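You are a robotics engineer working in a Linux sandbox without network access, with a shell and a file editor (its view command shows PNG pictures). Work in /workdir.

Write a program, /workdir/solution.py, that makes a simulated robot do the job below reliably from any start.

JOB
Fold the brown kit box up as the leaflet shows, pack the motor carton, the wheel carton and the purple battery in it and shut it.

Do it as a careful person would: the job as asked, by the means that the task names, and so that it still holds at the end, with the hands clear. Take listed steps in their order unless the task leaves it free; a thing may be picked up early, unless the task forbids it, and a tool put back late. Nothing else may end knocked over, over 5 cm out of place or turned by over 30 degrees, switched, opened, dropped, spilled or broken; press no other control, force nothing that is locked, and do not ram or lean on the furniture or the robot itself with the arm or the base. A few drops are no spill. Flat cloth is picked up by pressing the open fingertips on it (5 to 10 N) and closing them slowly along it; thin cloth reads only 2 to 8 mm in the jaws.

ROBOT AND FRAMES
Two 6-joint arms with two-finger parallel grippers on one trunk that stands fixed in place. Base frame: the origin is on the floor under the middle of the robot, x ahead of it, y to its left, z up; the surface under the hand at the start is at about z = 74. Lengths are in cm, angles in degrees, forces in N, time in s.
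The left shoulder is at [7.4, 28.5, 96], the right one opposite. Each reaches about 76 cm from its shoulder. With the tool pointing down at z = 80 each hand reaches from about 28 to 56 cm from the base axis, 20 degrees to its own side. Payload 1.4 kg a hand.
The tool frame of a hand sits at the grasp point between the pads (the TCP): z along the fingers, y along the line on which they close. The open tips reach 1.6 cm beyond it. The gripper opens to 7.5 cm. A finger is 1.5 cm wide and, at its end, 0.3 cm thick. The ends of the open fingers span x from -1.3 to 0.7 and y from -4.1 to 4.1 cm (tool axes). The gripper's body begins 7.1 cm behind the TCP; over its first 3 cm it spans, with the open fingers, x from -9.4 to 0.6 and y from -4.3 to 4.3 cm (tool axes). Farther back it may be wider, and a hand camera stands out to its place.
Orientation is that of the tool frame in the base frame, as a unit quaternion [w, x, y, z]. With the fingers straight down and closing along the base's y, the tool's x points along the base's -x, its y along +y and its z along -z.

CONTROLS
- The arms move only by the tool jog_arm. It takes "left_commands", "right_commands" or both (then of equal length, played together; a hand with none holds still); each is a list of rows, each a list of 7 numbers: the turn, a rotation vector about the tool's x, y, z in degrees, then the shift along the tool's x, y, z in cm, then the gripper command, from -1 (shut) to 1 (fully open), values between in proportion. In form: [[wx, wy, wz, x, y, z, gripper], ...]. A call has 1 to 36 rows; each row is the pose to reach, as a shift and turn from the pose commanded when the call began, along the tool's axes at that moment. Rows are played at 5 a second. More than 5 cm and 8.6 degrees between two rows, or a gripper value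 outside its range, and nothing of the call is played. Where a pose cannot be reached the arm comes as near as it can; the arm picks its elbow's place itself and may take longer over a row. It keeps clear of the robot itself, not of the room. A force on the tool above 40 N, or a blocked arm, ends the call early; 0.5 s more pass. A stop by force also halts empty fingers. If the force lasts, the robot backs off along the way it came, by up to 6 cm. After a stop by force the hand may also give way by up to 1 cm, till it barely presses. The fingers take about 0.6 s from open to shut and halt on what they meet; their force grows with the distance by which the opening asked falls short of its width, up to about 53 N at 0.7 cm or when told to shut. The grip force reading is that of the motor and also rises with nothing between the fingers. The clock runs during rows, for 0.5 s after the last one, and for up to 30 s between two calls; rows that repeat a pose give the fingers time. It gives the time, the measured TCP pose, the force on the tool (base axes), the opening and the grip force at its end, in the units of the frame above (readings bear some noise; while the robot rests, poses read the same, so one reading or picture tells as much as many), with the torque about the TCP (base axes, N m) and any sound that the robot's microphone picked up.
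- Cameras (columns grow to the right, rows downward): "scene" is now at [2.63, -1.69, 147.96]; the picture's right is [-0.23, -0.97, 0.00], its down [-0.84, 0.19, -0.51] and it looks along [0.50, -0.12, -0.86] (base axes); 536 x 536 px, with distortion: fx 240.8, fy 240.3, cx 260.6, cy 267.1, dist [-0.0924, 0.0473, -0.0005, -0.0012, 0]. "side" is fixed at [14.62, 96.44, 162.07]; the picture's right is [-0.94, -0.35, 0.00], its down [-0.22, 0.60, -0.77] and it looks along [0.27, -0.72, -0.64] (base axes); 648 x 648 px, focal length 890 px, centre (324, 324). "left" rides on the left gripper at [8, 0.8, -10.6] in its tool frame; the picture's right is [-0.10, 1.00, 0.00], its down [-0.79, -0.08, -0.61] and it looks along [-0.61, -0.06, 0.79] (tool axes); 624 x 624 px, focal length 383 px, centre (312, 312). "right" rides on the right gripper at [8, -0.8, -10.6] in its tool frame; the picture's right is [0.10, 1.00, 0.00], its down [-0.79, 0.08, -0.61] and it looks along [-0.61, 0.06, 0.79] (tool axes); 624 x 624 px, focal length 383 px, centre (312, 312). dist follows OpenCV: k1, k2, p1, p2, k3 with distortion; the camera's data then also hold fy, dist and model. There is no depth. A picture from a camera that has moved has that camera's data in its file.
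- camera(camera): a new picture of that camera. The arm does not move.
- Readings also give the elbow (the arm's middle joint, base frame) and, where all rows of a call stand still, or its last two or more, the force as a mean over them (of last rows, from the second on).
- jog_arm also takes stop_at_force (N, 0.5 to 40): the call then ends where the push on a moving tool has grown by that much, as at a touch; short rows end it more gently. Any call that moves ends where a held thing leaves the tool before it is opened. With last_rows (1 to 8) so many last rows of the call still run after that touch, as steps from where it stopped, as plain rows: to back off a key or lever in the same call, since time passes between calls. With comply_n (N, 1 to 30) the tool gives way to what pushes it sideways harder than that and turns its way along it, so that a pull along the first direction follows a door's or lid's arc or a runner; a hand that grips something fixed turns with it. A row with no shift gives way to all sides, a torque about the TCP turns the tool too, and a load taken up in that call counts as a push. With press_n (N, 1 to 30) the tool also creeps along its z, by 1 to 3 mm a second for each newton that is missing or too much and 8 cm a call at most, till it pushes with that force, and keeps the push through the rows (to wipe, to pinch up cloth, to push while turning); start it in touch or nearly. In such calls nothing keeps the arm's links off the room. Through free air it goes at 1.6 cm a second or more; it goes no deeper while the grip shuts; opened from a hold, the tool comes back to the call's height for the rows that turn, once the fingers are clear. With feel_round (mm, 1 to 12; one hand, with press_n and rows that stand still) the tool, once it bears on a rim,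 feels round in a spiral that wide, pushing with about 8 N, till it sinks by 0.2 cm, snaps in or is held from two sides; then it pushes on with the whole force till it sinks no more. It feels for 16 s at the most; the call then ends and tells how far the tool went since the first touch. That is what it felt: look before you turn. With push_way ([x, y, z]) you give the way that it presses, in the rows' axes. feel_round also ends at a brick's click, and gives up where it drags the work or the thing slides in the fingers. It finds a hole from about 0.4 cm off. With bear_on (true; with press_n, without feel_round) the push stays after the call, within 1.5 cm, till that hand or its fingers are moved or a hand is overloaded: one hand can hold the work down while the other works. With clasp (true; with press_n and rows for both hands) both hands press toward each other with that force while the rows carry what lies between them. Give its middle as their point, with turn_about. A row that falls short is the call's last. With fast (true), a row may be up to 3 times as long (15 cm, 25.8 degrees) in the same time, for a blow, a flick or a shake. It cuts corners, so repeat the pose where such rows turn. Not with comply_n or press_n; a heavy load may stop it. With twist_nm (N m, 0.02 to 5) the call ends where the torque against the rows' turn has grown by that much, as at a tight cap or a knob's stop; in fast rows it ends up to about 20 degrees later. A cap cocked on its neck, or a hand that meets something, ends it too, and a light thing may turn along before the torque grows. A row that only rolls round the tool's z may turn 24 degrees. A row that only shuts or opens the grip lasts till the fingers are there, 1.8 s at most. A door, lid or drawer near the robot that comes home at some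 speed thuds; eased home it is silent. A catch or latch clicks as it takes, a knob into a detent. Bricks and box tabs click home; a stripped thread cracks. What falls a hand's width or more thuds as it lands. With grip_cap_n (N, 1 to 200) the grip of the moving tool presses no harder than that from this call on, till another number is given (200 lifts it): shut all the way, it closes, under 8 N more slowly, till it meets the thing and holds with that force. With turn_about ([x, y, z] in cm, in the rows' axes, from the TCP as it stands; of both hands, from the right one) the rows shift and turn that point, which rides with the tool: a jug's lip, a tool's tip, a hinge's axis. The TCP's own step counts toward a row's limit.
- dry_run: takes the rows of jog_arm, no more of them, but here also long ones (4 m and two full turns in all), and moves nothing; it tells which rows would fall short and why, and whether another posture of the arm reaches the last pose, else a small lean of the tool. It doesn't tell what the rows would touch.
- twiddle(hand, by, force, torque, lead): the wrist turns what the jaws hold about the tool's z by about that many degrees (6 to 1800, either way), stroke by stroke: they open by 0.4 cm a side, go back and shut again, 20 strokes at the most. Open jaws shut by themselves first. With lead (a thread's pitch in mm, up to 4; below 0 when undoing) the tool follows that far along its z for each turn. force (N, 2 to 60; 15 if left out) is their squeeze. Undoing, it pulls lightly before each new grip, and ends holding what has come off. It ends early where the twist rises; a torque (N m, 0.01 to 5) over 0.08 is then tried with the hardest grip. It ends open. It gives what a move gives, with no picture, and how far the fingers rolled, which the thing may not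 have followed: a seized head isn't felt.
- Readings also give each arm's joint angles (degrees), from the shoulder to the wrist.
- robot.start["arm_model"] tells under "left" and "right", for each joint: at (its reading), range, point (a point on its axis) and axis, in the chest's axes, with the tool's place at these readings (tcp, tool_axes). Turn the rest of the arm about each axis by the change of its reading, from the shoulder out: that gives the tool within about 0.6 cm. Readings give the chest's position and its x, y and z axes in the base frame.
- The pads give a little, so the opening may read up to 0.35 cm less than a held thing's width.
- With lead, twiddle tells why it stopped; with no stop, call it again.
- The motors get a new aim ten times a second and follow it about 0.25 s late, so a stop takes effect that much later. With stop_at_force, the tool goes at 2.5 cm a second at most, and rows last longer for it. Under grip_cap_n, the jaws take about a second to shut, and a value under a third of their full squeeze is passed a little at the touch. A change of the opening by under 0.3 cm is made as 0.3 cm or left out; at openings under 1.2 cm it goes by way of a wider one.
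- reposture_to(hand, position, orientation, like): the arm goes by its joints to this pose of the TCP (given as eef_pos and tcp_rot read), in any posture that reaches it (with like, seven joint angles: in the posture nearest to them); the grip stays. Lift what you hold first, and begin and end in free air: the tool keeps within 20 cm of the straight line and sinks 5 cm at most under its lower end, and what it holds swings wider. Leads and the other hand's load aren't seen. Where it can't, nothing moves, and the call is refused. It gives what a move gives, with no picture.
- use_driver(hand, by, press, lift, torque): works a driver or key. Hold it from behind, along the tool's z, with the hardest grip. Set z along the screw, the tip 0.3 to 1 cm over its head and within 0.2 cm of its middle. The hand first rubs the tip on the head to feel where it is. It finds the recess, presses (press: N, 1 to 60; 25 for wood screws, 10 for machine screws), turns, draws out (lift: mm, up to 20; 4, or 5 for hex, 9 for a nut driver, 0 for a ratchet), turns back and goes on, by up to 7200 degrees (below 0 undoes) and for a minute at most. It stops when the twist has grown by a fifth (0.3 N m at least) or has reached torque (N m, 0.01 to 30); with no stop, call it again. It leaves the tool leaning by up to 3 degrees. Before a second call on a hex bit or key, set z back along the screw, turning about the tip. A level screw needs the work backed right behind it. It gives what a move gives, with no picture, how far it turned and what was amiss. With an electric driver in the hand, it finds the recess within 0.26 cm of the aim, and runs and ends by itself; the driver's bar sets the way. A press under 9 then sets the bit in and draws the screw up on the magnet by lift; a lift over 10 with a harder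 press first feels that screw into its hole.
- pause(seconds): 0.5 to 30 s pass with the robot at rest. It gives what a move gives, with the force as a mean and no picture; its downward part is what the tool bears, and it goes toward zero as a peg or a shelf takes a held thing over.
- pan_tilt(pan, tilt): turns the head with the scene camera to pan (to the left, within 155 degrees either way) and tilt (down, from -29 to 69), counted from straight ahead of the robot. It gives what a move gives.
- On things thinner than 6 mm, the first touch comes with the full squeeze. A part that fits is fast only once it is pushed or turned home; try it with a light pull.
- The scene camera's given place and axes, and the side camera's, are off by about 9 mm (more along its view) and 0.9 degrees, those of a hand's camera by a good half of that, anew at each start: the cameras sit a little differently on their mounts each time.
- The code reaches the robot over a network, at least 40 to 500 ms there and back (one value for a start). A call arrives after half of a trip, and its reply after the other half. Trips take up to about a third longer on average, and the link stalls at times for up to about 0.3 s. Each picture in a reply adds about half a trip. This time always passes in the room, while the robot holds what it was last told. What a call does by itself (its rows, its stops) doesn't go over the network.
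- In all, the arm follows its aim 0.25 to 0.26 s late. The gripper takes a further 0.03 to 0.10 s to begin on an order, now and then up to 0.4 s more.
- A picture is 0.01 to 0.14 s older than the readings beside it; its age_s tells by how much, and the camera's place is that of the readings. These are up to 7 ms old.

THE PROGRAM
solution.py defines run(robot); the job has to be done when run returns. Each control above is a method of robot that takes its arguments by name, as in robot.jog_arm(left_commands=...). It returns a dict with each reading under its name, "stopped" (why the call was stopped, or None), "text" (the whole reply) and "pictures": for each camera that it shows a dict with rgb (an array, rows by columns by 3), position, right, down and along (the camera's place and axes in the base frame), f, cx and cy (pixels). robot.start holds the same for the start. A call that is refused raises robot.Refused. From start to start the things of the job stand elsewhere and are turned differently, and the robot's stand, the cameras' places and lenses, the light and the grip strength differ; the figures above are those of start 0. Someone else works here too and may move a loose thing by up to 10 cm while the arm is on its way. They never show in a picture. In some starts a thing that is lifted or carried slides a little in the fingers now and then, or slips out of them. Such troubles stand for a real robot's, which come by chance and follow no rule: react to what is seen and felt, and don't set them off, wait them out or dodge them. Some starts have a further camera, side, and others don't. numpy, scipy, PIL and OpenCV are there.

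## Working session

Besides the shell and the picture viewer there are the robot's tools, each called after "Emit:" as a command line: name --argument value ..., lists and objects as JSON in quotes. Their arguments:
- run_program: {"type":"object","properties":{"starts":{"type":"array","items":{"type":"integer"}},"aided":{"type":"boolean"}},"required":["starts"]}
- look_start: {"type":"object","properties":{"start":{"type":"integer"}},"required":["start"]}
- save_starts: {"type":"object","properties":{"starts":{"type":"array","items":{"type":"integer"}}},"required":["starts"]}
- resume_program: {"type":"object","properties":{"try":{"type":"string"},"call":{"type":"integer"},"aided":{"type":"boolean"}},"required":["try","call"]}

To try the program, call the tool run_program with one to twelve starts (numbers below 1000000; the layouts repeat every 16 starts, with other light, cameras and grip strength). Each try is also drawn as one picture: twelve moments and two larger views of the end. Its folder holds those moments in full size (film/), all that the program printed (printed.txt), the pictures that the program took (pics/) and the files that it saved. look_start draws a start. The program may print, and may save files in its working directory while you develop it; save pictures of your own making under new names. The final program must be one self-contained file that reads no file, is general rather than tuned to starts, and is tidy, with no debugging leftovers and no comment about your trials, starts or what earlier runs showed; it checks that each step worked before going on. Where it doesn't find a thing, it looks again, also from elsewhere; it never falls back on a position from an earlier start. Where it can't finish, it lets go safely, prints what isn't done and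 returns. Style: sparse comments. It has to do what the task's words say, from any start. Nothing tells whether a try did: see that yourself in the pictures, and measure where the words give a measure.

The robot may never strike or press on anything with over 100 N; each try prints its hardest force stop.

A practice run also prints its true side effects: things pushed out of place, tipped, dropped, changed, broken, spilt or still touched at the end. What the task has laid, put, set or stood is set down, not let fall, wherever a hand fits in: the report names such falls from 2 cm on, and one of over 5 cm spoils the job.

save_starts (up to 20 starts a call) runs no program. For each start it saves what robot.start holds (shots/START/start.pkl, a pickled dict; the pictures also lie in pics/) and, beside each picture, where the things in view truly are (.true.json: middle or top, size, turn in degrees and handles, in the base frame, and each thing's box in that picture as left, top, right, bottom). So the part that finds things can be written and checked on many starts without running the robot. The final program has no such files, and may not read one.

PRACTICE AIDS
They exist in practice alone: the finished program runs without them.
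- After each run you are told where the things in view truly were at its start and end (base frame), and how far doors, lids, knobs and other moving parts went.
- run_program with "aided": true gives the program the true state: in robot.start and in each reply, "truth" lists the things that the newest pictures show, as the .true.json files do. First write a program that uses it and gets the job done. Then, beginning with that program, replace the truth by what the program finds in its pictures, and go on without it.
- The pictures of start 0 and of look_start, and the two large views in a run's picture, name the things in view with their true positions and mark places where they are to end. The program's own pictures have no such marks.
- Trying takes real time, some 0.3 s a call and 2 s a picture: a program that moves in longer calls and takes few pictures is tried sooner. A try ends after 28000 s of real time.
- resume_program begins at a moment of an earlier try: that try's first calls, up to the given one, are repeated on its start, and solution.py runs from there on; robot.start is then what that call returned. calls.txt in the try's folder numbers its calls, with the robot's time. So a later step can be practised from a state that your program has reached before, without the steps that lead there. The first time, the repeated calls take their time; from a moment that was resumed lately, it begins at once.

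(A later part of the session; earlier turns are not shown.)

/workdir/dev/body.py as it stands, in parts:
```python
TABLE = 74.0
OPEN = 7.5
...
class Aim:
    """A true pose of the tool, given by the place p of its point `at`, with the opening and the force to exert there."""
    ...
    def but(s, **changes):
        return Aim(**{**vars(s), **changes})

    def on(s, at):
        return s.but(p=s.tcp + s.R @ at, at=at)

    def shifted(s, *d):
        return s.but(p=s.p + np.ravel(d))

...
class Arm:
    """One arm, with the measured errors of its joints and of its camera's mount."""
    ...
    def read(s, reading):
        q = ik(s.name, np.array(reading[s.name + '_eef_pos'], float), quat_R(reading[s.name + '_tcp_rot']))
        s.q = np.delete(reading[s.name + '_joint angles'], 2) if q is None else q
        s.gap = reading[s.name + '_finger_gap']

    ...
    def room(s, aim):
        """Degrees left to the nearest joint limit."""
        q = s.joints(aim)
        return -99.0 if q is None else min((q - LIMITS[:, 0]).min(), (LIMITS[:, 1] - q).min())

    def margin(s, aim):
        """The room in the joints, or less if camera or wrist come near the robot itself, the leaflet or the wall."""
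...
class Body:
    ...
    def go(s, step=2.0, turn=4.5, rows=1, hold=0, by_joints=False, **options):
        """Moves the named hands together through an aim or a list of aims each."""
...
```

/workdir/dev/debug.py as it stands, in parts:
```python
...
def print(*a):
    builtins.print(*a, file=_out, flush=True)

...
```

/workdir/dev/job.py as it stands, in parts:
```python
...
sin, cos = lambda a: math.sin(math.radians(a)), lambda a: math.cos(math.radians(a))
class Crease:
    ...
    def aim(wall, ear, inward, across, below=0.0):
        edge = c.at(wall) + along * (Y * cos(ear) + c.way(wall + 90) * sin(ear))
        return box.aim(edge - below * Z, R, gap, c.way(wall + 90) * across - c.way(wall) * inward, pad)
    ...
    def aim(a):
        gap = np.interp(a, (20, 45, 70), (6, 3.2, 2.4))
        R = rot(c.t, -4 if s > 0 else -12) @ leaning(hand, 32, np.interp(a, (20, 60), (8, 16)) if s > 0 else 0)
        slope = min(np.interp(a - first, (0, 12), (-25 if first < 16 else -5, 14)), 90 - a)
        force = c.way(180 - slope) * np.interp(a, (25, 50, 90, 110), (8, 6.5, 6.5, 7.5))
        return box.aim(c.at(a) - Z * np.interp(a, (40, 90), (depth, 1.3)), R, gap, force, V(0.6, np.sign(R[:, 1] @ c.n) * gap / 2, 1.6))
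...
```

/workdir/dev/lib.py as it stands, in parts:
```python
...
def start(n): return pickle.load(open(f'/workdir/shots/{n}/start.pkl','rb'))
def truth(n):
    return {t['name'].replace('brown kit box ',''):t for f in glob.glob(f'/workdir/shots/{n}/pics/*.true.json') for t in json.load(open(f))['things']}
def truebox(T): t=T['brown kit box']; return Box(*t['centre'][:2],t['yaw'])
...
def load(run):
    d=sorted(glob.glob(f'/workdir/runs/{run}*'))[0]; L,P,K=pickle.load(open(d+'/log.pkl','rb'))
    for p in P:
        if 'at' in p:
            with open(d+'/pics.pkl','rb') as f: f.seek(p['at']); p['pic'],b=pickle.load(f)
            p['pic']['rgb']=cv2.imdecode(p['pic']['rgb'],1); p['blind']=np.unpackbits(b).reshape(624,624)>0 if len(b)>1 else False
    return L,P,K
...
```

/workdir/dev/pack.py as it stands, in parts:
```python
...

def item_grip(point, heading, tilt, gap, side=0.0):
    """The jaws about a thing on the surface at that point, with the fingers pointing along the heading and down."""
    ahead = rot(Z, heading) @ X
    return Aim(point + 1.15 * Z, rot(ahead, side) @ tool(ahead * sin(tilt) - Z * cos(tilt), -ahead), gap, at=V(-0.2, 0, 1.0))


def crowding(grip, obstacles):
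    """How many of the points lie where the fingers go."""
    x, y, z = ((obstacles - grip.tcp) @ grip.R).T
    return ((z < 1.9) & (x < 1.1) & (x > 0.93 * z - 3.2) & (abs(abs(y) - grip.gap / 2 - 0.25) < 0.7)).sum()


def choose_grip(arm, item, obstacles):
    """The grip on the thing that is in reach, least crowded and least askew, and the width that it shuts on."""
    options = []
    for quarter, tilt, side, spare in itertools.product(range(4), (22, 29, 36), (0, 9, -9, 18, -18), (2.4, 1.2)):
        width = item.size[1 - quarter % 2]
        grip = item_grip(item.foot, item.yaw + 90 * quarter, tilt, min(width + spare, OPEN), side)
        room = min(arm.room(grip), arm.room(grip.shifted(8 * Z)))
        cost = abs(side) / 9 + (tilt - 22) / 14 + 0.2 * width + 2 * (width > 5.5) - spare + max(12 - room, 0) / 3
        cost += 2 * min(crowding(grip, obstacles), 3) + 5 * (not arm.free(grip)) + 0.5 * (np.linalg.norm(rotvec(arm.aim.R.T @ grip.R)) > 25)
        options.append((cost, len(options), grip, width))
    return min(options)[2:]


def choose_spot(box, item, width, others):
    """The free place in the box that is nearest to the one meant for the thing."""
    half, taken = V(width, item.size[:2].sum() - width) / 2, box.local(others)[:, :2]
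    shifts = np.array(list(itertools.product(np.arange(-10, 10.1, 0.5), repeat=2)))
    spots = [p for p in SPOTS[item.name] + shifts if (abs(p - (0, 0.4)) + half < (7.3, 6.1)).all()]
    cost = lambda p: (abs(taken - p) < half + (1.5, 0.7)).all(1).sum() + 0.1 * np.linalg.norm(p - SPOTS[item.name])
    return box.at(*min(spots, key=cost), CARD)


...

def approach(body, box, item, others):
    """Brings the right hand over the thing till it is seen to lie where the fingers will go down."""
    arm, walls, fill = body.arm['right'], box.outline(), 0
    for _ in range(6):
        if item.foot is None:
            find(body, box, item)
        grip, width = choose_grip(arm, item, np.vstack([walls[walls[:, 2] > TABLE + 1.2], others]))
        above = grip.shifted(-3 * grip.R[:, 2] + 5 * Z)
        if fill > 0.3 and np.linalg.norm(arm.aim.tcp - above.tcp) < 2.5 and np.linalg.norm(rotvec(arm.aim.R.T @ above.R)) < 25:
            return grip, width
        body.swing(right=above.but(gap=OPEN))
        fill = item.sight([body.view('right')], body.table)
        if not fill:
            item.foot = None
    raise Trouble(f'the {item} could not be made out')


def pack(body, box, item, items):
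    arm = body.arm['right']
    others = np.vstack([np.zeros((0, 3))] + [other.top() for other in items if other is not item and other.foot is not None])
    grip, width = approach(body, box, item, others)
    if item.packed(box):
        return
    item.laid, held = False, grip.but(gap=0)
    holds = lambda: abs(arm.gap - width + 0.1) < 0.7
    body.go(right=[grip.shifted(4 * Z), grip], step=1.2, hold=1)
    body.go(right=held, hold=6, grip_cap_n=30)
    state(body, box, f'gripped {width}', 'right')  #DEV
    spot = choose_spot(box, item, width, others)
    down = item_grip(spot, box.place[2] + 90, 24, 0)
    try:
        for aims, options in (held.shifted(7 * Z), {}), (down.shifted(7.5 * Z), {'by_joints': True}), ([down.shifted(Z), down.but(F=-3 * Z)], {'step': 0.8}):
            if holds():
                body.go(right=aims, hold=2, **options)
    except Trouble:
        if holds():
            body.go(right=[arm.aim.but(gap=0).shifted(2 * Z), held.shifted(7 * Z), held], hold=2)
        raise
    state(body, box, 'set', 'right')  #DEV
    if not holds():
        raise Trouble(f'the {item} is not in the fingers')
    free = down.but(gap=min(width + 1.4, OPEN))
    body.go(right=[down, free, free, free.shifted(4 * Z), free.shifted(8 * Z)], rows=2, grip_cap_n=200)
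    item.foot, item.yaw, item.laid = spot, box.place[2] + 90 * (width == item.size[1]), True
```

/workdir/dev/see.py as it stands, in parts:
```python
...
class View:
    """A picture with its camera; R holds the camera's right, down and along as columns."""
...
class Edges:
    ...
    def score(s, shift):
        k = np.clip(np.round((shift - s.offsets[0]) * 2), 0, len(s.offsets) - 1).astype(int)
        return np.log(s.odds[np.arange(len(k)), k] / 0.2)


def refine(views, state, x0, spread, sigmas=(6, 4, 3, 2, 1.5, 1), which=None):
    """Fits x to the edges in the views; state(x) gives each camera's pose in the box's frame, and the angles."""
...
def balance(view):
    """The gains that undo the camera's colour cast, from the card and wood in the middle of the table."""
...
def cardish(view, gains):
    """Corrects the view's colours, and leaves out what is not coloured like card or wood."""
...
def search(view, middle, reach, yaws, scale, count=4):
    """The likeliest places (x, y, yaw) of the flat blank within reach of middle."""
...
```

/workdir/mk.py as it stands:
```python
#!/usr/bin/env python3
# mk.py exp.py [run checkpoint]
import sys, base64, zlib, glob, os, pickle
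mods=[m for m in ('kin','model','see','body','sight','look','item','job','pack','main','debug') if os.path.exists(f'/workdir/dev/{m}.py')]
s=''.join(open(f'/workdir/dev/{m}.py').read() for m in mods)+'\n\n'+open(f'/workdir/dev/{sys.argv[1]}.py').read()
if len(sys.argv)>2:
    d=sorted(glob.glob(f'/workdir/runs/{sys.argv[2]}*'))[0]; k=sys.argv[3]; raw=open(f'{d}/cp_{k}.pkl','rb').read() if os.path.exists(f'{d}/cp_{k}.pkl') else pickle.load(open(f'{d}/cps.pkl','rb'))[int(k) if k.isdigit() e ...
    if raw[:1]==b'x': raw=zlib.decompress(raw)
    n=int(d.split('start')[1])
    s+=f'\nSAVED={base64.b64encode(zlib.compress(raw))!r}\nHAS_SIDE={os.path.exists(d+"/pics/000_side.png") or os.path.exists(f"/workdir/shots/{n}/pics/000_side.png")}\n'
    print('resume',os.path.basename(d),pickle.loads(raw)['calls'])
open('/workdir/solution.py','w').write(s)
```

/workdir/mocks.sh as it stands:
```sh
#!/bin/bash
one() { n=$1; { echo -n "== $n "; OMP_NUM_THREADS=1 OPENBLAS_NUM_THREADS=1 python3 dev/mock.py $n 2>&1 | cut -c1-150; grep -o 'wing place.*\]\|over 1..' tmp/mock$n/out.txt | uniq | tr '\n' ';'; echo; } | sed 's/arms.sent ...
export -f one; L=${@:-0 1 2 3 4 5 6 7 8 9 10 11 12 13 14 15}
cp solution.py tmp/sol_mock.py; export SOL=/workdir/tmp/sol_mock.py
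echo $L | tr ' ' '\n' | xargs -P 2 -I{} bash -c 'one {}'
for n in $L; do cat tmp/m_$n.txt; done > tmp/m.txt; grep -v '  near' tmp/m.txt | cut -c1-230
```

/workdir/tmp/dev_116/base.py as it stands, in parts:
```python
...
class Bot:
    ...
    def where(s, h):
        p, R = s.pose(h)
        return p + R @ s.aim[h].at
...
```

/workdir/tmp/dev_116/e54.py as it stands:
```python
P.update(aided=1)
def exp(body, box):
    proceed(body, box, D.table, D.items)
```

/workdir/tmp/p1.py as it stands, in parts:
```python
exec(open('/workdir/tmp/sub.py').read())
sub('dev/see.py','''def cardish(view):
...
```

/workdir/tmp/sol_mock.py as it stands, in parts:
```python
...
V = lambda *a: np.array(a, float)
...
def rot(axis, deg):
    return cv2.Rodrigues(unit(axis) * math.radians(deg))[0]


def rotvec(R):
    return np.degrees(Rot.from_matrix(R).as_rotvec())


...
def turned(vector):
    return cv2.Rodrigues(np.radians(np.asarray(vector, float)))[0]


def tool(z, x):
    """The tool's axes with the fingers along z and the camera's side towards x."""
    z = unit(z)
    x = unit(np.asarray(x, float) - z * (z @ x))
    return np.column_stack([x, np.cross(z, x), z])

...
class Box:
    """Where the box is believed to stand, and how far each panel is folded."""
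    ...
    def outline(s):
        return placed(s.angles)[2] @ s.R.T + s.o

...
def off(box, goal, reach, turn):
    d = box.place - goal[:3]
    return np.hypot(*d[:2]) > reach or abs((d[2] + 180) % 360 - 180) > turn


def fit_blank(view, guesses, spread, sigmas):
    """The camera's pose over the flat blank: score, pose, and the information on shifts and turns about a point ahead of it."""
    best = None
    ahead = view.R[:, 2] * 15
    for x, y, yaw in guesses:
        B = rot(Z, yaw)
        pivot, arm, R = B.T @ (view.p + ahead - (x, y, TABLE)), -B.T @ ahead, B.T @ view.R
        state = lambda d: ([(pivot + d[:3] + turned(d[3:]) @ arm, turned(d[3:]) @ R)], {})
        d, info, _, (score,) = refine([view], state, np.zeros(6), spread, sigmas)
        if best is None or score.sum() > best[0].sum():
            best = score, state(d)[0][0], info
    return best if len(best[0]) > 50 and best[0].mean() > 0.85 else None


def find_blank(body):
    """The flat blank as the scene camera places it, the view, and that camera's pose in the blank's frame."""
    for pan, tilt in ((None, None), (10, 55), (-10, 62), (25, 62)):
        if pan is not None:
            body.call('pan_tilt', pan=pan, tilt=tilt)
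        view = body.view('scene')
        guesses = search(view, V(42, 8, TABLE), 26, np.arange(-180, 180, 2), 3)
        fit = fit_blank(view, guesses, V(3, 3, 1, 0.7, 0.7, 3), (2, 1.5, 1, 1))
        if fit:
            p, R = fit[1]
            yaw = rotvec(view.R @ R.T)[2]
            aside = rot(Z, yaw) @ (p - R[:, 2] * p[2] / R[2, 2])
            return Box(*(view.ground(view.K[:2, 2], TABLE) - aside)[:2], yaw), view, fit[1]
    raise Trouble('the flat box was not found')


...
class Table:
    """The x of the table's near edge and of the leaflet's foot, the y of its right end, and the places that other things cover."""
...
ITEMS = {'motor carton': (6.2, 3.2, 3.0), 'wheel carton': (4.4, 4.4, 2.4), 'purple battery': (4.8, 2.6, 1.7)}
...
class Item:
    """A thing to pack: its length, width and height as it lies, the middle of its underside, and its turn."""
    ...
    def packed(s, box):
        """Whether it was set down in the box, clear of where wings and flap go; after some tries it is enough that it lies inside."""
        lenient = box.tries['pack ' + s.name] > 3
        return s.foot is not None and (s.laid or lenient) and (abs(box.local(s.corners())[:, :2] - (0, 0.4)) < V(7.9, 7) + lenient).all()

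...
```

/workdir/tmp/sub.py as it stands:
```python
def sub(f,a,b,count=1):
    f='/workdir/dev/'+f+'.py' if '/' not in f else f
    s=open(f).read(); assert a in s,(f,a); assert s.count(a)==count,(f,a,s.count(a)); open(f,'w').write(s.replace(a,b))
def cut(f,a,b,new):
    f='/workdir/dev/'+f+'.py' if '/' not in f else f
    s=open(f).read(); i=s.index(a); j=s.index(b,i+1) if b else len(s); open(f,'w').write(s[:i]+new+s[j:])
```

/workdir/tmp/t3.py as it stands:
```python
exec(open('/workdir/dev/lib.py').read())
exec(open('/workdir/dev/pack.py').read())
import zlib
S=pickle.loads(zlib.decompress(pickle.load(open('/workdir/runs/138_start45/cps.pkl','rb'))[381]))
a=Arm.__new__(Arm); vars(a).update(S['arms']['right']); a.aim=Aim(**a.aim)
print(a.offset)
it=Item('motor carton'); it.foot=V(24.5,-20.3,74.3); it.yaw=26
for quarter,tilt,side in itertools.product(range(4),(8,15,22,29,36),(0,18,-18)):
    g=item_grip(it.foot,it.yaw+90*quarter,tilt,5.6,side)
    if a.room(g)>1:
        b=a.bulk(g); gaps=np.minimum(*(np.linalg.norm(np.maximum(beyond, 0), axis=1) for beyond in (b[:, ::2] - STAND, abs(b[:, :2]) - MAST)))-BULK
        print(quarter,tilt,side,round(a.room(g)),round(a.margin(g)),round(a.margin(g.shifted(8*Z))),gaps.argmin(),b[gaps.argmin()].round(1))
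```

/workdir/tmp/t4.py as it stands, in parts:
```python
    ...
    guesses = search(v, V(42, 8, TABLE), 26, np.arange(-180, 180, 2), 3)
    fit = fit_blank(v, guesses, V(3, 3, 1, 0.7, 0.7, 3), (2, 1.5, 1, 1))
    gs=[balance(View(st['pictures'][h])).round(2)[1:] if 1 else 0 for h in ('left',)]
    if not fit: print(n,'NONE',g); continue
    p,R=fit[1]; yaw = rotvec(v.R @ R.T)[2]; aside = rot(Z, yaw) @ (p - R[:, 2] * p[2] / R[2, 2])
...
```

```bash
cd /workdir && cat > tmp/t5.py <<'EOF'
exec(open('/workdir/dev/lib.py').read())
for n in (14,18,39,78,4,71,13,42,76,10,45):
    st=start(n); T=truth(n); b=truebox(T)
    v=View(st['pictures']['scene']); g=balance(v); cardish(v,g); v.arm=None
    guesses = search(v, V(42, 8, TABLE), 26, np.arange(-180, 180, 2), 3, 6)
    out=[]
    for x,y,yaw in guesses:
        ahead = v.R[:, 2] * 15
        B = rot(Z, yaw)
        pivot, arm, R = B.T @ (v.p + ahead - (x, y, TABLE)), -B.T @ ahead, B.T @ v.R
        state = lambda d: ([(pivot + d[:3] + turned(d[3:]) @ arm, turned(d[3:]) @ R)], {})
        d, info, _, (score,) = refine([v], state, np.zeros(6), V(3, 3, 1, 0.7, 0.7, 3), (2,1.5,1,1))
        out.append(f"{'*' if not off(Box(x,y,yaw),b.place,3.5,5) else ''}{len(score)}:{score.mean():.2f}")
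    print(n,out)
EOF
python3 tmp/t5.py; grep -h "scene\|look q" runs/13[28]_*/out.txt | grep -o "look q [0-9.]*" | awk '{print $3}' | sort -n | awk '{a[NR]=$1} END{print a[1],a[2],a[3],a[int(NR*.02)],a[int(NR*.1)],a[int(NR/2)],a[NR],NR}'; grep -h "^left [0-9]\|^right [0-9]\|missed" runs/13[28]_*/out.txt | awk '{print $3}' | sort -n | awk '{a[NR]=$1} END{print a[1],a[2],a[3],a[int(NR*.1)],a[int(NR*.2)],a[int(NR/2)],a[NR],NR}'
```

```text
14 ['185:0.41', '149:0.26', '168:0.57', '159:0.69', '131:0.26', '161:0.52']
18 ['211:0.36', '192:0.25', '154:0.30', '158:0.29', '210:0.35', '179:0.42']
39 ['*216:0.67', '225:0.18', '*222:0.36', '224:0.17', '235:0.18', '*217:0.67']
78 ['129:0.53', '131:0.58', '160:-0.17', '125:0.15', '125:0.17', '105:0.58']
4 ['*261:0.86', '227:0.54', '*261:0.86', '251:0.29', '231:0.25', '191:0.26']
71 ['*217:0.86', '234:0.32', '*217:0.85', '133:0.36', '206:0.31', '153:0.40']
13 ['*193:0.89', '215:0.27', '*193:0.89', '148:0.48', '174:0.52', '157:0.29']
42 ['*229:0.92', '235:0.40', '211:0.56', '*230:0.91', '*229:0.92', '211:0.57']
76 ['*230:0.92', '249:0.53', '*231:0.91', '*222:0.31', '249:0.55', '233:0.27']
10 ['*216:0.92', '223:0.67', '137:0.76', '154:0.66', '*216:0.92', '161:0.08']
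45 ['*212:0.93', '229:0.37', '*212:0.91', '247:0.06', '156:0.38', '186:0.17']
1.17 1.20 1.22 1.24 1.34 1.51 1.89 358
     1.29 1.82 405
```

```bash
cd /workdir && cat > tmp/t6.py <<'EOF'
exec(open('/workdir/dev/lib.py').read())
for d in sorted(glob.glob('/workdir/runs/13[28]_*')):
    run=d.split('/')[-1]
    L,P,K=pickle.load(open(d+'/log.pkl','rb'))
    n=int(run.split('start')[1]); b=truebox(truth(n))
    cams=[(p['call'],p['cam'][0]) for p in P[:5]]
    p=P[0]
    with open(d+'/pics.pkl','rb') as f: f.seek(p['at']); pic,_=pickle.load(f)
    pic['rgb']=cv2.imdecode(pic['rgb'],1)
    v=View(pic); g=balance(v); cardish(v,g); v.arm=None
    guesses = search(v, V(42, 8, TABLE), 26, np.arange(-180, 180, 2), 3, 4)
    out=[]
    for x,y,yaw in guesses:
        ahead = v.R[:, 2] * 15
        B = rot(Z, yaw)
        pivot, arm, R = B.T @ (v.p + ahead - (x, y, TABLE)), -B.T @ ahead, B.T @ v.R
        state = lambda d: ([(pivot + d[:3] + turned(d[3:]) @ arm, turned(d[3:]) @ R)], {})
        dd, info, _, (score,) = refine([v], state, np.zeros(6), V(3, 3, 1, 0.7, 0.7, 3), (2,1.5,1,1))
        out.append(f"{'*' if not off(Box(x,y,yaw),b.place,3.5,5) else ''}{len(score)}:{score.mean():.2f}")
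    print(run,cams[:3],out)
    if n==39: cv2.imwrite('/workdir/tmp/a.png',cv2.resize(v.rgb[100:420,100:420,::-1],None,fx=2.5,fy=2.5,interpolation=cv2.INTER_CUBIC))
EOF
python3 tmp/t6.py
```

```text
Traceback (most recent call last):
  File "/workdir/tmp/t6.py", line 8, in <module>
    with open(d+'/pics.pkl','rb') as f: f.seek(p['at']); pic,_=pickle.load(f)
         ~~~~^^^^^^^^^^^^^^^^^^^^
FileNotFoundError: [Errno 2] No such file or directory: '/workdir/runs/132_start1/pics.pkl'
```

```bash
cd /workdir && sed -i 's/13\[28\]_/138_/' tmp/t6.py && python3 tmp/t6.py; ls runs/138_start39 runs/138_start39/pics | head -30; df -h /workdir | tail -1
```

```text
138_start36 [(3, 's'), (8, 's'), (10, 'l')] ['*300:1.16', '262:0.84', '*300:1.16', '262:0.84']
138_start39 [(3, 's'), (8, 's'), (10, 'l')] ['*285:0.94', '274:0.39', '274:0.39', '*285:0.94']
138_start40 [(3, 's'), (5, 'l'), (7, 'l')] ['*296:1.23', '262:0.75', '209:0.16', '193:0.42']
138_start41 [(3, 's'), (8, 's'), (10, 'l')] ['*249:1.12', '254:0.61', '*249:1.12', '254:0.61']
138_start42 [(3, 's'), (8, 's'), (10, 'l')] ['*294:1.18', '278:0.86', '*294:1.18', '278:0.87']
138_start45 [(3, 's'), (8, 's'), (10, 'l')] ['*246:1.12', '253:0.68', '*246:1.11', '260:0.21']
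138_start46 [(3, 's'), (8, 's'), (10, 'l')] ['*294:1.39', '276:0.97', '*294:1.39', '114:0.72']
138_start47 [(3, 's'), (9, 's'), (14, 's')] ['*271:1.30', '290:0.66', '277:0.25', '*271:1.30']
runs/138_start39:
calls.txt
cps.pkl
film
film.png
log.pkl
out.txt
pics
pics.pkl
printed.txt
solution.py

runs/138_start39/pics:
000_left.json
000_left.png
000_right.json
000_right.png
000_scene.json
000_scene.png
000_side.json
000_side.png
003_scene.json
003_scene.png
011_scene.json
011_scene.png
013_left.json
013_left.png
016_left.json
016_left.png
018_left.json
/dev/vda        252G   13G   69G  16% /
```

```bash
cd /workdir && python3 tmp/t3.py; cat dev/e65.py | head -40; cat runs/139*/out.txt | head -70 | cut -c1-200
```

```text
[ 0.61 -0.36  1.05 -1.8   0.36  1.56]
0 8 0 28 -12 9 4 [ 16.  -24.9  86.5]
0 8 18 30 -6 8 4 [ 17.4 -27.9  85.9]
0 8 -18 31 -12 8 4 [ 14.6 -21.9  86.1]
0 15 0 21 -12 4 4 [ 14.9 -25.4  85.2]
0 15 18 23 -11 2 4 [ 16.2 -28.1  84.7]
0 15 -18 24 -12 3 4 [ 13.6 -22.8  84.9]
0 22 0 14 -12 -1 4 [ 13.9 -25.9  83.8]
0 22 18 16 -12 -3 4 [ 15.  -28.2  83.3]
0 22 -18 17 -12 -3 4 [ 12.8 -23.6  83.5]
0 29 0 7 -12 -8 4 [ 13.1 -26.3  82.2]
0 29 18 9 -12 -9 4 [ 14.  -28.1  81.8]
0 29 -18 10 -12 -8 4 [ 12.2 -24.4  82. ]
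0 36 18 2 -12 -12 4 [ 13.1 -28.   80.1]
0 36 -18 3 -12 -12 4 [ 11.8 -25.2  80.3]
1 8 0 27 9 11 3 [ 20.  -17.4  83.4]
1 8 18 31 18 20 3 [ 22.3 -16.3  84. ]
1 8 -18 8 0 1 5 [ 20.6 -19.3  85.5]
1 15 0 27 11 14 3 [ 20.5 -18.3  83.9]
1 15 18 27 21 22 3 [ 22.9 -17.1  84.5]
1 15 -18 8 2 3 3 [ 18.3 -19.3  82.5]
1 22 0 20 13 16 3 [ 20.9 -19.2  84.3]
1 22 18 22 22 22 3 [ 23.5 -18.   84.8]
1 22 -18 9 4 5 3 [ 18.7 -20.3  82.9]
1 29 0 13 13 13 3 [ 21.4 -20.2  84.6]
1 29 18 17 17 17 1 [ 23.8 -21.8  80.5]
1 29 -18 9 5 7 3 [ 19.1 -21.3  83.2]
1 36 0 6 6 6 3 [ 21.9 -21.2  84.7]
1 36 18 11 11 11 1 [ 24.  -22.2  80.4]
3 8 0 27 5 15 4 [ 20.2 -11.7  86.4]
3 8 18 8 -7 7 4 [ 17.2 -13.1  85.7]
3 8 -18 32 17 23 4 [ 23.2 -10.3  86.1]
3 15 0 26 3 9 4 [ 19.6 -10.6  85.1]
3 15 18 9 -8 2 4 [ 17.  -11.8  84.5]
3 15 -18 27 13 17 4 [22.3 -9.3 84.8]
3 22 0 20 1 4 4 [19.1 -9.6 83.7]
3 22 18 10 -8 -3 4 [ 16.9 -10.7  83.1]
3 22 -18 22 10 11 4 [21.4 -8.5 83.5]
3 29 0 13 -1 -1 4 [18.7 -8.8 82.1]
3 29 18 7 -8 -8 4 [16.9 -9.7 81.6]
3 29 -18 17 6 6 4 [20.6 -7.9 82. ]
3 36 0 5 -2 -3 4 [18.4 -8.2 80.5]
3 36 -18 12 3 3 4 [19.8 -7.5 80.4]
P.update(aided=1)
def exp(body, box):
    a=body.arm['right']
    it=Item('motor carton'); it.foot=V(24.5,-20.3,74.3); it.yaw=26
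    first=True
    for quarter,tilt,side in itertools.product((0,1,3),(8,22,29),(0,18,-18,27,-27)):
        g=item_grip(it.foot,it.yaw+90*quarter,tilt,7.5,side)
        if a.room(g)>1:
            p0,R0=fk('right',a.sent)
            rows=[fk('right',a.joints(x)) for x in (g.shifted(8*Z),g)] if a.room(g.shifted(8*Z))>0 else None
            if not rows: continue
            r=body.robot.dry_run(right_commands=[[*rotvec(R0.T @ R).tolist(), *(R0.T @ (p - p0)).tolist(), 1] for p,R in rows])
            if first: print(r.keys()); first=False
            print(quarter,tilt,side,round(a.room(g)),round(a.margin(g)),round(a.margin(g.shifted(8*Z))),r['text'][:330].replace('\n',' | '))
dict_keys(['stopped', 'text', 'every row is in reach', 'truth', 'pictures'])
0 8 0 28 -12 9 every row is in reach
0 8 18 30 -6 8 every row is in reach
0 8 -18 31 -12 8 right hand would fall short: row 2 (row 2: the arm would meet the robot's body; short by 0.5 cm and 0.0 degrees; no clear posture reaches the last pose from here; it does with the too
0 8 27 33 -4 6 every row is in reach
0 8 -27 34 -12 5 right hand would fall short: row 2 (row 2: the arm would meet the robot's body; short by 1.0 cm and 0.0 degrees; no clear posture reaches the last pose from here; it does with the too
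0 22 0 14 -12 -1 right hand would fall short: row 2 (row 2: the arm would meet the robot's body; short by 3.0 cm and 0.0 degrees; no clear posture reaches the last pose from here; it does with the too
0 22 18 16 -12 -3 right hand would fall short: row 2 (row 2: the arm would meet the robot's body; short by 3.8 cm and 0.0 degrees; no clear posture reaches the last pose from here; it does with the to
0 22 -18 17 -12 -3 right hand would fall short: row 2 (row 2: the arm would meet the robot's body; short by 3.4 cm and 0.0 degrees; no clear posture reaches the last pose from here; it does with the t
0 22 27 19 -12 -6 right hand would fall short: row 2 (row 2: the arm would meet the robot's body; short by 4.6 cm and 0.0 degrees; no clear posture reaches the last pose from here; it does with the to
0 22 -27 21 -12 -4 right hand would fall short: row 2 (row 2: the arm would meet the robot's body; short by 4.5 cm and 0.0 degrees; no clear posture reaches the last pose from here; it does with the t
0 29 0 7 -12 -8 right hand would fall short: row 2 (row 2: the arm would meet the robot's body; short by 4.6 cm and 0.0 degrees; no clear posture reaches the last pose from here; it does with the tool
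0 29 18 9 -12 -9 right hand would fall short: row 2 (row 2: the arm would meet the robot's body; short by 5.4 cm and 0.0 degrees; no clear posture reaches the last pose from here; it does with the too
0 29 -18 10 -12 -8 right hand would fall short: row 2 (row 2: the arm would meet the robot's body; short by 6.9 cm and 0.0 degrees; no clear posture reaches the last pose from here; it does with the t
0 29 27 12 -12 -11 right hand would fall short: row 2 (row 2: the arm would meet the robot's body; short by 6.2 cm and 0.0 degrees; no clear posture reaches the last pose from here; it does with the t
0 29 -27 14 -12 -10 right hand would fall short: row 2 (row 2: the arm would meet the robot's body; short by 7.7 cm and 0.0 degrees; no clear posture reaches the last pose from here; it does with the 
1 8 0 27 6 8 right hand would fall short: row 2 (row 2: the arm would meet the robot's body; short by 3.4 cm and 0.0 degrees; no clear posture reaches the last pose from here; it does with the tool tu
1 8 18 31 15 18 every row is in reach
1 8 -18 8 -2 -2 right hand would fall short: row 2 (row 2: the arm would meet the robot's body; short by 7.0 cm and 0.0 degrees; no clear posture reaches the last pose from here; it does with the tool
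1 8 27 31 20 18 every row is in reach
1 22 0 20 9 13 every row is in reach
1 22 18 22 20 20 every row is in reach
1 22 -18 9 0 2 right hand would fall short: row 2 (row 2: the arm would meet the robot's body; short by 5.6 cm and 0.0 degrees; no clear posture reaches the last pose from here; it does with the tool 
1 22 27 23 23 17 every row is in reach
1 29 0 13 11 13 every row is in reach
1 29 18 17 17 17 every row is in reach
1 29 -18 9 2 4 right hand would fall short: row 2 (row 2: the arm would meet the robot's body; short by 5.0 cm and 0.0 degrees; no clear posture reaches the last pose from here; it does with the tool 
1 29 27 18 18 15 every row is in reach
1 29 -27 4 -2 -2 right hand would fall short: row 2 (row 2: the arm would meet the robot's body; short by 6.9 cm and 0.0 degrees; no clear posture reaches the last pose from here)
3 8 0 27 5 14 every row is in reach
3 8 18 8 -7 7 right hand would fall short: row 2 (row 2: the arm would meet the robot's body; short by 5.0 cm and 0.0 degrees; no clear posture reaches the last pose from here; it does with the tool t
3 8 -18 32 17 20 every row is in reach
3 8 -27 32 23 18 every row is in reach
3 22 0 20 1 4 right hand would fall short: row 2 (row 2: the arm would meet the robot's body; short by 1.5 cm and 0.0 degrees; no clear posture reaches the last pose from here; it does with the tool t
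3 22 18 10 -8 -3 right hand would fall short: row 2 (row 2: the arm would meet the robot's body; short by 6.9 cm and 0.0 degrees; no clear posture reaches the last pose from here; it does with the too
3 22 -18 22 10 11 every row is in reach
3 22 27 2 -12 -6 right hand would fall short: row 2 (row 2: the arm would meet the robot's body; short by 8.4 cm and 2.0 degrees; no clear posture reaches the last pose from here; it does with the too
3 22 -27 23 14 15 every row is in reach
3 29 0 13 -1 -1 right hand would fall short: row 2 (row 2: the arm would meet the robot's body; short by 3.7 cm and 0.0 degrees; no clear posture reaches the last pose from here; it does with the tool
3 29 18 7 -8 -8 right hand would fall short: row 2 (row 2: the arm would meet the robot's body; short by 7.4 cm and 0.0 degrees; no clear posture reaches the last pose from here; it does with the tool
3 29 -18 17 6 6 every row is in reach
3 29 27 4 -12 -12 right hand would fall short: row 1, 2 (row 1: the arm would meet the robot's body; short by 0.6 cm and 4.0 degrees; no clear posture reaches the last pose from here; it does with the
3 29 -27 19 10 10 every row is in reach
peak MB 97 cpu 1
```

View /workdir/shots/45/pics/000_scene.png

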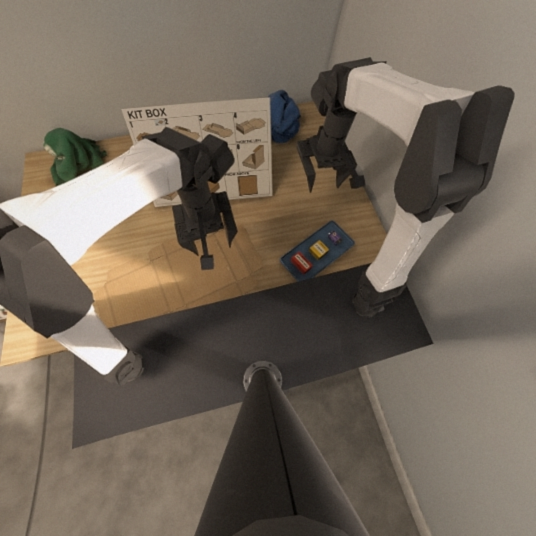

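```bash
cd /workdir && cat > tmp/t7.py <<'EOF'
exec(open('/workdir/dev/lib.py').read())
exec(open('/workdir/dev/pack.py').read())
import zlib
S=pickle.loads(zlib.decompress(pickle.load(open('/workdir/runs/138_start45/cps.pkl','rb'))[381]))
a=Arm.__new__(Arm); vars(a).update(S['arms']['right']); a.aim=Aim(**a.aim)
for n in range(16):
    T=truth(n); print(n,[(*np.round(T[k]['centre'][:2]).astype(int).tolist(),round(T[k]['yaw'])) for k in ITEMS])
it=Item('motor carton')
for x,y in itertools.product((23.5,26,28),(-10,-20,-32)):
  out=[]
  for yaw in range(0,180,20):
    best=[]
    for quarter,tilt,side in itertools.product(range(4),(8,15,22,29,36),(0,9,-9,18,-18,27,-27)):
        g=item_grip(V(x,y,74.3),yaw+90*quarter,tilt,5.6 if quarter%2==0 else 7.5,side)
        if a.room(g)>8:
            m=min(a.margin(g),a.margin(g.shifted(8*Z)))
            best.append((abs(side)/9+abs(tilt-22)/14+2.6*(quarter%2)+max(12-m,0),quarter,tilt,side,round(m)))
    out.append('q%d t%d s%d m%d'%min(best)[1:])
  print(x,y,' | '.join(out))
EOF
python3 tmp/t7.py
```

```text
0 [(44, -33, 139), (49, -27, 139), (54, -22, 134)]
1 [(59, -12, -66), (52, -15, -66), (45, -17, -71)]
2 [(50, -8, 0), (50, -16, 0), (49, -23, -5)]
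3 [(40, -20, 8), (40, -28, 8), (41, -35, 3)]
4 [(46, -20, -107), (39, -18, -107), (32, -15, -112)]
5 [(53, -18, 80), (60, -19, 80), (67, -21, 75)]
6 [(60, -25, -139), (55, -19, -139), (50, -13, -144)]
7 [(48, -27, -36), (44, -33, -36), (39, -39, -41)]
8 [(51, -14, -49), (45, -19, -49), (40, -24, -54)]
9 [(37, -10, 21), (39, -17, 21), (42, -24, 16)]
10 [(36, -19, -16), (34, -26, -16), (31, -33, -21)]
11 [(49, -22, -85), (41, -22, -85), (34, -23, -90)]
12 [(42, -20, -9), (40, -27, -9), (39, -34, -14)]
13 [(24, -20, 25), (27, -27, 25), (30, -34, 20)]
14 [(44, -16, 103), (51, -15, 103), (59, -13, 98)]
15 [(54, -30, -44), (49, -35, -44), (44, -40, -49)]
23.5 -10 q1 t22 s9 m11 | q1 t29 s9 m13 | q1 t29 s9 m12 | q0 t8 s18 m12 | q0 t15 s0 m12 | q0 t29 s0 m12 | q0 t22 s9 m13 | q0 t29 s0 m11 | q3 t8 s9 m13
23.5 -20 q1 t22 s18 m14 | q1 t29 s9 m13 | q1 t22 s18 m13 | q0 t15 s27 m12 | q0 t15 s0 m12 | q0 t22 s9 m15 | q0 t22 s9 m13 | q0 t15 s27 m13 | q3 t8 s9 m13
23.5 -32 q1 t22 s18 m14 | q3 t15 s-18 m14 | q3 t8 s-27 m8 | q2 t8 s-18 m13 | q0 t15 s0 m12 | q2 t22 s-9 m14 | q2 t8 s-27 m15 | q1 t8 s-27 m11 | q1 t22 s-18 m13
26 -10 q1 t22 s0 m18 | q1 t22 s0 m16 | q1 t22 s0 m15 | q0 t15 s9 m13 | q0 t22 s0 m21 | q0 t22 s0 m21 | q0 t22 s0 m19 | q0 t22 s0 m15 | q3 t22 s0 m13
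26 -20 q1 t22 s0 m18 | q1 t22 s0 m16 | q1 t15 s0 m11 | q0 t15 s9 m13 | q0 t22 s0 m21 | q0 t22 s0 m21 | q0 t22 s0 m15 | q0 t8 s18 m12 | q3 t22 s0 m13
26 -32 q1 t22 s0 m12 | q3 t15 s0 m12 | q0 t8 s27 m11 | q0 t15 s9 m12 | q0 t22 s0 m21 | q2 t22 s0 m19 | q2 t8 s-9 m14 | q2 t8 s-27 m11 | q3 t22 s0 m13
28 -10 q1 t22 s0 m26 | q1 t22 s0 m24 | q0 t8 s9 m12 | q0 t22 s0 m14 | q0 t22 s0 m29 | q0 t22 s0 m29 | q0 t22 s0 m27 | q0 t22 s0 m13 | q3 t22 s0 m21
28 -20 q1 t22 s0 m26 | q1 t22 s0 m24 | q0 t8 s9 m12 | q0 t22 s0 m13 | q0 t22 s0 m28 | q0 t22 s0 m28 | q0 t22 s0 m14 | q2 t8 s-18 m15 | q3 t22 s0 m21
28 -32 q1 t22 s0 m13 | q3 t22 s0 m19 | q0 t8 s9 m11 | q0 t22 s0 m13 | q0 t22 s0 m24 | q2 t22 s0 m27 | q2 t15 s0 m14 | q2 t8 s-18 m14 | q3 t22 s0 m21
```

```bash
cd /workdir && cat > tmp/p2.py <<'EOF'
exec(open('/workdir/tmp/sub.py').read())
cut('pack','def item_grip','def crowding','''def item_grip(point, heading, tilt, gap, side=0.0):
    """The jaws about a thing on the surface at that point, with the fingers pointing along the heading and down."""
    ahead = rot(Z, heading) @ X
    R = rot(ahead, side) @ tool(ahead * sin(tilt) - Z * cos(tilt), -ahead)
    return Aim(point + (1.15 + 0.2 * gap * abs(sin(side))) * Z, R, gap, at=V(-0.2, 0, 1.0))


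''')
cut('pack','def choose_grip','def choose_spot','''def choose_grip(arm, item, obstacles, margin):
    """The grip on the thing that is in reach, least crowded and least askew, and the width that it shuts on."""
    options = []
    for quarter, tilt, side, spare in itertools.product(range(4), (15, 22, 29, 36), (0, 9, -9, 18, -18), (2.4, 1.2)):
        width = item.size[1 - quarter % 2]
        grip = item_grip(item.foot, item.yaw + 90 * quarter, tilt, min(width + spare, OPEN), side)
        lack = margin - min(arm.margin(grip), arm.margin(grip.shifted(8 * Z)))
        cost = abs(side) / 9 + abs(tilt - 22) / 14 + 0.2 * width + 2 * (width > 5.5) - spare + np.interp(lack, (-2, 0, 8, 200), (0, 0.5, 6, 40))
        cost += 2 * min(crowding(grip, obstacles), 3) + 0.5 * (np.linalg.norm(rotvec(arm.aim.R.T @ grip.R)) > 25)
        options.append((cost, len(options), grip, width))
    return min(options)[2:]


''')
sub('pack','''def approach(body, box, item, others):''','''def approach(body, box, item, obstacles):''')
sub('pack',"arm, walls, fill = body.arm['right'], box.outline(), 0","arm, fill = body.arm['right'], 0")
sub('pack',"choose_grip(arm, item, np.vstack([walls[walls[:, 2] > TABLE + 1.2], others]))","choose_grip(arm, item, obstacles, 9 + 2 * box.tries['pack ' + item.name])")
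sub('pack','''def pack(body, box, item, items):
    arm = body.arm['right']
''','''def lay_down(body, item, grip, obstacles):
    """Lays a thing that stands on end on its side, with a push at its top to where there is most room."""
    way = max((rot(Z, item.yaw + 90 * k) @ X for k in range(4)), key=lambda w: np.linalg.norm(obstacles - item.foot - 5 * w, axis=1).min())
    top = grip.but(gap=0).shifted((item.size[2] - 1.8) * Z)
    item.foot = None
    body.go(right=[top.shifted(4 * Z - 4.5 * way), top.shifted(-4.5 * way), top.shifted(2 * way), top.shifted(2 * way + 5 * Z)], step=1.0)


def pack(body, box, item, items):
    arm, walls = body.arm['right'], box.outline()
''')
sub('pack','''    grip, width = approach(body, box, item, others)
    if item.packed(box):
        return
''','''    obstacles = np.vstack([walls[walls[:, 2] > TABLE + 1.2], others])
    grip, width = approach(body, box, item, obstacles)
    if item.packed(box):
        return
    if item.size[2] > HEADROOM:
        return lay_down(body, item, grip, obstacles)
''')
sub('pack',"body.go(right=[grip.shifted(4 * Z), grip], step=1.2, hold=1)","body.go(right=[grip.shifted(4 * Z), grip], step=1.2, hold=1, spare=0.4)")
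sub('item',"CUBE =","HEADROOM = 4.5\nCUBE =")
sub('item','''        return s.foot is not None and (s.laid or lenient) and (abs''','''        if s.foot is None or s.size[2] > HEADROOM:
            return False
        return (s.laid or lenient) and (abs''')
sub('sight',"def fit_blank(view, guesses, spread, sigmas):","def fit_blank(view, guesses, spread, sigmas, least=0.85):")
sub('sight',"best[0].mean() > 0.85 else None","best[0].mean() > least else None")
sub('sight',"for pan, tilt in ((None, None), (10, 55), (-10, 62), (25, 62)):","for pan, tilt, least in (None, None, 0.85), (10, 55, 0.8), (25, 62, 0.8), (-10, 62, 0.75), (10, 62, 0.55):")
sub('sight',"(2, 1.5, 1, 1))\n        if fit:\n            p, R","(2, 1.5, 1, 1), least)\n        if fit:\n            p, R")
EOF
python3 tmp/p2.py; cat > tmp/t8.py <<'EOF'
exec(open('/workdir/dev/lib.py').read())
exec(open('/workdir/dev/pack.py').read())
import zlib
S=pickle.loads(zlib.decompress(pickle.load(open('/workdir/runs/138_start45/cps.pkl','rb'))[381]))
a=Arm.__new__(Arm); vars(a).update(S['arms']['right']); a.aim=Aim(**a.aim)
for n in range(16):
    T=truth(n); far=[67,66,61,60.5,54,70,66,59.5,49,51,58,58.5,62,52,70,68][n%16]
    a.table=Table.__new__(Table); vars(a.table).update(end=[-50,-41,-43,-50,-41,-48,-44,-53,-48,-39,-54,-45,-50,-50,-44,-50][n%16],foot=np.where(abs(np.arange(-62,66,.5)-13)<22,far,999.))
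    its=[]
    for k in ITEMS:
        it=Item(k); it.foot=V(*T[k]['centre'][:2],74.3); it.yaw=T[k]['yaw']; its.append(it)
    out=[]
    for i,it in enumerate(its):
        t=time.time(); g,w=choose_grip(a,it,np.vstack([np.zeros((0,3))]+[o.top() for o in its[i+1:]]),11)
        out.append(f"w{w} gap{g.gap:.1f} side{math.degrees(math.asin(g.R[2,1])):.0f} tilt{math.degrees(math.asin(-g.R[2,0])):.0f} m{a.margin(g):.0f}/{a.margin(g.shifted(8*Z)):.0f}/{a.margin(g.shifted(5*Z-3*g.R[:,2])):.0f}")
    print(n,' | '.join(out),round(time.time()-t,2))
EOF
python3 tmp/t8.py
```

```text
0 w3.2 gap5.6 side0 tilt22 m57/56/57 | w4.4 gap6.8 side0 tilt22 m63/49/50 | w2.6 gap5.0 side-0 tilt22 m42/35/36 0.08
1 w3.2 gap5.6 side18 tilt21 m32/26/30 | w4.4 gap6.8 side0 tilt22 m30/18/18 | w2.6 gap5.0 side0 tilt22 m27/27/25 0.13
2 w3.2 gap5.6 side0 tilt22 m41/42/46 | w4.4 gap6.8 side0 tilt22 m43/31/31 | w4.8 gap7.2 side0 tilt22 m30/30/26 0.11
3 w3.2 gap5.6 side0 tilt22 m36/36/32 | w4.4 gap6.8 side0 tilt22 m38/39/34 | w2.6 gap5.0 side0 tilt22 m41/41/37 0.11
4 w3.2 gap5.6 side-0 tilt22 m34/34/30 | w4.4 gap6.8 side-0 tilt22 m45/45/40 | w2.6 gap5.0 side0 tilt15 m35/37/36 0.09
5 w3.2 gap5.6 side-0 tilt22 m40/31/31 | w4.4 gap6.8 side-0 tilt22 m21/12/19 | w4.8 gap7.2 side9 tilt35 m20/13/25 0.05
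6 w3.2 gap5.6 side0 tilt22 m23/14/20 | w4.4 gap6.8 side0 tilt22 m31/24/26 | w2.6 gap5.0 side0 tilt22 m55/49/53 0.1
7 w3.2 gap5.6 side0 tilt22 m66/51/52 | w4.4 gap6.8 side0 tilt22 m57/58/56 | w2.6 gap5.0 side0 tilt22 m43/43/40 0.11
8 w3.2 gap5.6 side0 tilt22 m27/29/30 | w4.4 gap6.8 side0 tilt22 m53/42/42 | w2.6 gap5.0 side-0 tilt22 m52/48/48 0.08
9 w3.2 gap5.6 side0 tilt22 m27/28/24 | w4.4 gap6.8 side0 tilt22 m37/37/33 | w2.6 gap5.0 side0 tilt22 m44/44/42 0.11
10 w3.2 gap5.6 side-0 tilt22 m21/22/18 | w4.4 gap6.8 side-0 tilt22 m38/45/44 | w4.8 gap7.2 side0 tilt22 m32/33/31 0.1
11 w3.2 gap5.6 side-0 tilt22 m19/19/18 | w4.4 gap6.8 side-0 tilt22 m17/17/15 | w2.6 gap5.0 side0 tilt22 m37/37/34 0.1
12 w3.2 gap5.6 side0 tilt22 m43/44/39 | w4.4 gap6.8 side0 tilt22 m37/37/35 | w4.8 gap7.2 side-0 tilt22 m14/15/10 0.11
13 w6.2 gap7.5 side9 tilt22 m14/16/19 | w4.4 gap6.8 side-0 tilt22 m12/14/12 | w4.8 gap7.2 side0 tilt22 m28/29/27 0.09
14 w3.2 gap5.6 side0 tilt22 m30/30/28 | w4.4 gap6.8 side0 tilt22 m29/20/20 | w4.8 gap7.2 side0 tilt22 m21/12/20 0.08
15 w3.2 gap5.6 side0 tilt22 m46/40/42 | w4.4 gap6.8 side0 tilt22 m47/47/50 | w2.6 gap5.0 side0 tilt22 m29/29/33 0.09
```

```bash
cd /workdir && cat dev/e54.py; ./mk.py e54 && ./mocks.sh 13 5 && grep "^##" runs/138_start45/out.txt | tail -14; ./mk.py e54 138_start45 381
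```

```text
P.update(aided=1)
def exp(body, box):
    proceed(body, box, D.items)
== 13 mock ok 840
over 150;over 154;wing place left [38.  6.  0. 10. 97.  0.];wing place right [ 38.   6.  18.   0. 108.   0.];
== 5 mock ok 855
over 150;over 154;wing place left [45.  6.  9. 10. 99.  0.];wing place right [ 45.   6.  18.   0. 110. 100.];
## 308 press wing left
## 326 press wing right
## 343 raise back
## 362 fold flap
## 381 pack motor carton
## 398 pack motor carton
## 417 pack wheel carton
## 432 pack purple battery
## 448 shut lid
## 470 shut lid
## 492 shut lid
## 514 shut lid
## 536 move box [38.  7.  0.]
## 549 shut lid
resume 138_start45 381
```

```bash
cd /workdir && grep -n "^ *\(38[0-9]\|39[0-9]\|40[0-9]\|41[0-9]\)[ .:]" runs/138_start45/calls.txt | head -5; tail -3 runs/138_start45/calls.txt; python3 - <<'EOF'
import pickle,zlib
c=pickle.load(open('/workdir/runs/138_start45/cps.pkl','rb'))
for k in (381,398): print(pickle.loads(zlib.decompress(c[k]))['calls'])
EOF
```

```text
380:380 990.7 s camera
381:381 991.0 s camera
382:382 998.2 s jog_arm
383:383 998.4 s camera
384:384 1000.7 s jog_arm
569 1460.3 s jog_arm
570 1460.5 s camera
571 1460.9 s camera
381
398
```

Emit:
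resume_program --try "138_start45" --call 381 --aided true

```text
start 45: the program ran to its end; ended at 1452 s after 186 calls; force stops 0; side effects: none; picture: runs/142_start45/film.png
truly, at the start (base frame, cm): brown kit box middle [31.2, 11.1, 74.1], turned 12.0 degrees; motor carton middle [24.3, -20.2, 75.9], turned 25.0 degrees; brown kit box inside top [31.2, 11.3, 74.3], turned 12.0 degrees; wheel carton middle [27.2, -27.1, 75.6], turned 25.0 degrees; purple battery middle [30.2, -34.0, 75.2], turned 20.0 degrees; brown kit box front wall middle [33.5, 0.3, 74.1], turned to -0.0 degrees (shut 90.0, open 0.0); brown kit box left front ear middle [22.3, -2.2, 74.1], turned to -0.0 degrees (shut 90.0, open 0.0); brown kit box left side middle [19.9, 8.8, 74.1], turned to 0.0 degrees (shut 90.0, open 0.0); brown kit box wall top middle [34.1, -2.4, 74.1], turned to -0.0 degrees (shut 90.0, open 0.0); blue parts tray middle [27.2, -27.1, 74.6], turned 23.0 degrees; brown kit box inner wall middle [34.6, -5.0, 74.1], turned to 0.0 degrees (shut 90.0, open 0.0); brown kit box right front ear middle [44.9, 2.5, 74.1], turned to -0.0 degrees (shut 90.0, open 0.0); brown kit box back wall middle [29.0, 22.0, 74.1], turned to -0.0 degrees (shut 90.0, open 0.0); brown kit box left back ear middle [17.7, 19.5, 74.1], turned to 0.0 degrees (shut 90.0, open 0.0); brown kit box right side middle [42.6, 13.5, 74.1], turned to 0.0 degrees (shut 90.0, open 0.0); brown kit box right back ear middle [40.3, 24.3, 74.1], turned to 0.0 degrees (shut 90.0, open 0.0)
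truly, at the end (base frame, cm): brown kit box middle [38.0, 7.5, 74.1], turned 0.0 degrees; motor carton middle [41.4, 6.1, 77.4], turned -91.0 degrees; brown kit box inside top [38.0, 7.7, 74.3], turned 0.0 degrees; wheel carton middle [34.2, 10.5, 75.5], turned 179.0 degrees; purple battery middle [34.2, 3.7, 75.1], turned 179.0 degrees; brown kit box lid flap middle [38.1, 16.6, 94.4], turned to 73.1 degrees (shut 90.0, open 0.0); brown kit box left lid wing middle [29.4, 17.2, 86.0], turned to 91.5 degrees (shut 90.0, open 0.0); brown kit box wall top middle [37.9, -0.8, 79.0], turned to 82.7 degrees (shut 90.0, open 0.0); brown kit box lid middle [38.1, 19.0, 85.8], turned to 46.7 degrees (shut 90.0, open 0.0); brown kit box left front ear middle [31.7, -0.8, 76.6], turned to 89.6 degrees (shut 90.0, open 0.0); brown kit box front wall middle [37.9, -1.2, 76.6], turned to 89.4 degrees (shut 90.0, open 0.0); brown kit box inner wall middle [37.9, -0.5, 76.7], turned to 96.3 degrees (shut 90.0, open 0.0); brown kit box left side middle [28.8, 7.6, 76.6], turned to 88.9 degrees (shut 90.0, open 0.0); brown kit box right lid wing middle [46.7, 17.0, 86.0], turned to 93.1 degrees (shut 90.0, open 0.0); brown kit box left back ear middle [31.6, 16.0, 76.6], turned to 88.7 degrees (shut 90.0, open 0.0); blue parts tray middle [27.0, -27.2, 74.6], turned 24.0 degrees
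truly, parts that move: brown kit box front wall turns from 90 (shut) to 0 (open) degrees: -0 at the start, -0 to 89.6 on the way, 89.4 at the end; brown kit box left front ear turns from 90 (shut) to 0 (open) degrees: -0 at the start, -0 to 89.6 on the way, 89.6 at the end; brown kit box left side turns from 90 (shut) to 0 (open) degrees: 0 at the start, 0 to 89 on the way, 88.9 at the end; brown kit box wall top turns from 90 (shut) to 0 (open) degrees: -0 at the start, -0 to 83.3 on the way, 82.7 at the end; brown kit box inner wall turns from 90 (shut) to 0 (open) degrees: 0 at the start, 0 to 97.3 on the way, 96.3 at the end; brown kit box right front ear turns from 90 (shut) to 0 (open) degrees: -0 at the start, -0 to 89.6 on the way, 89.6 at the end; brown kit box back wall turns from 90 (shut) to 0 (open) degrees: -0 at the start, -0 to 90.5 on the way, 46.7 at the end; brown kit box left back ear turns from 90 (shut) to 0 (open) degrees: 0 at the start, 0 to 90.1 on the way, 88.7 at the end
```

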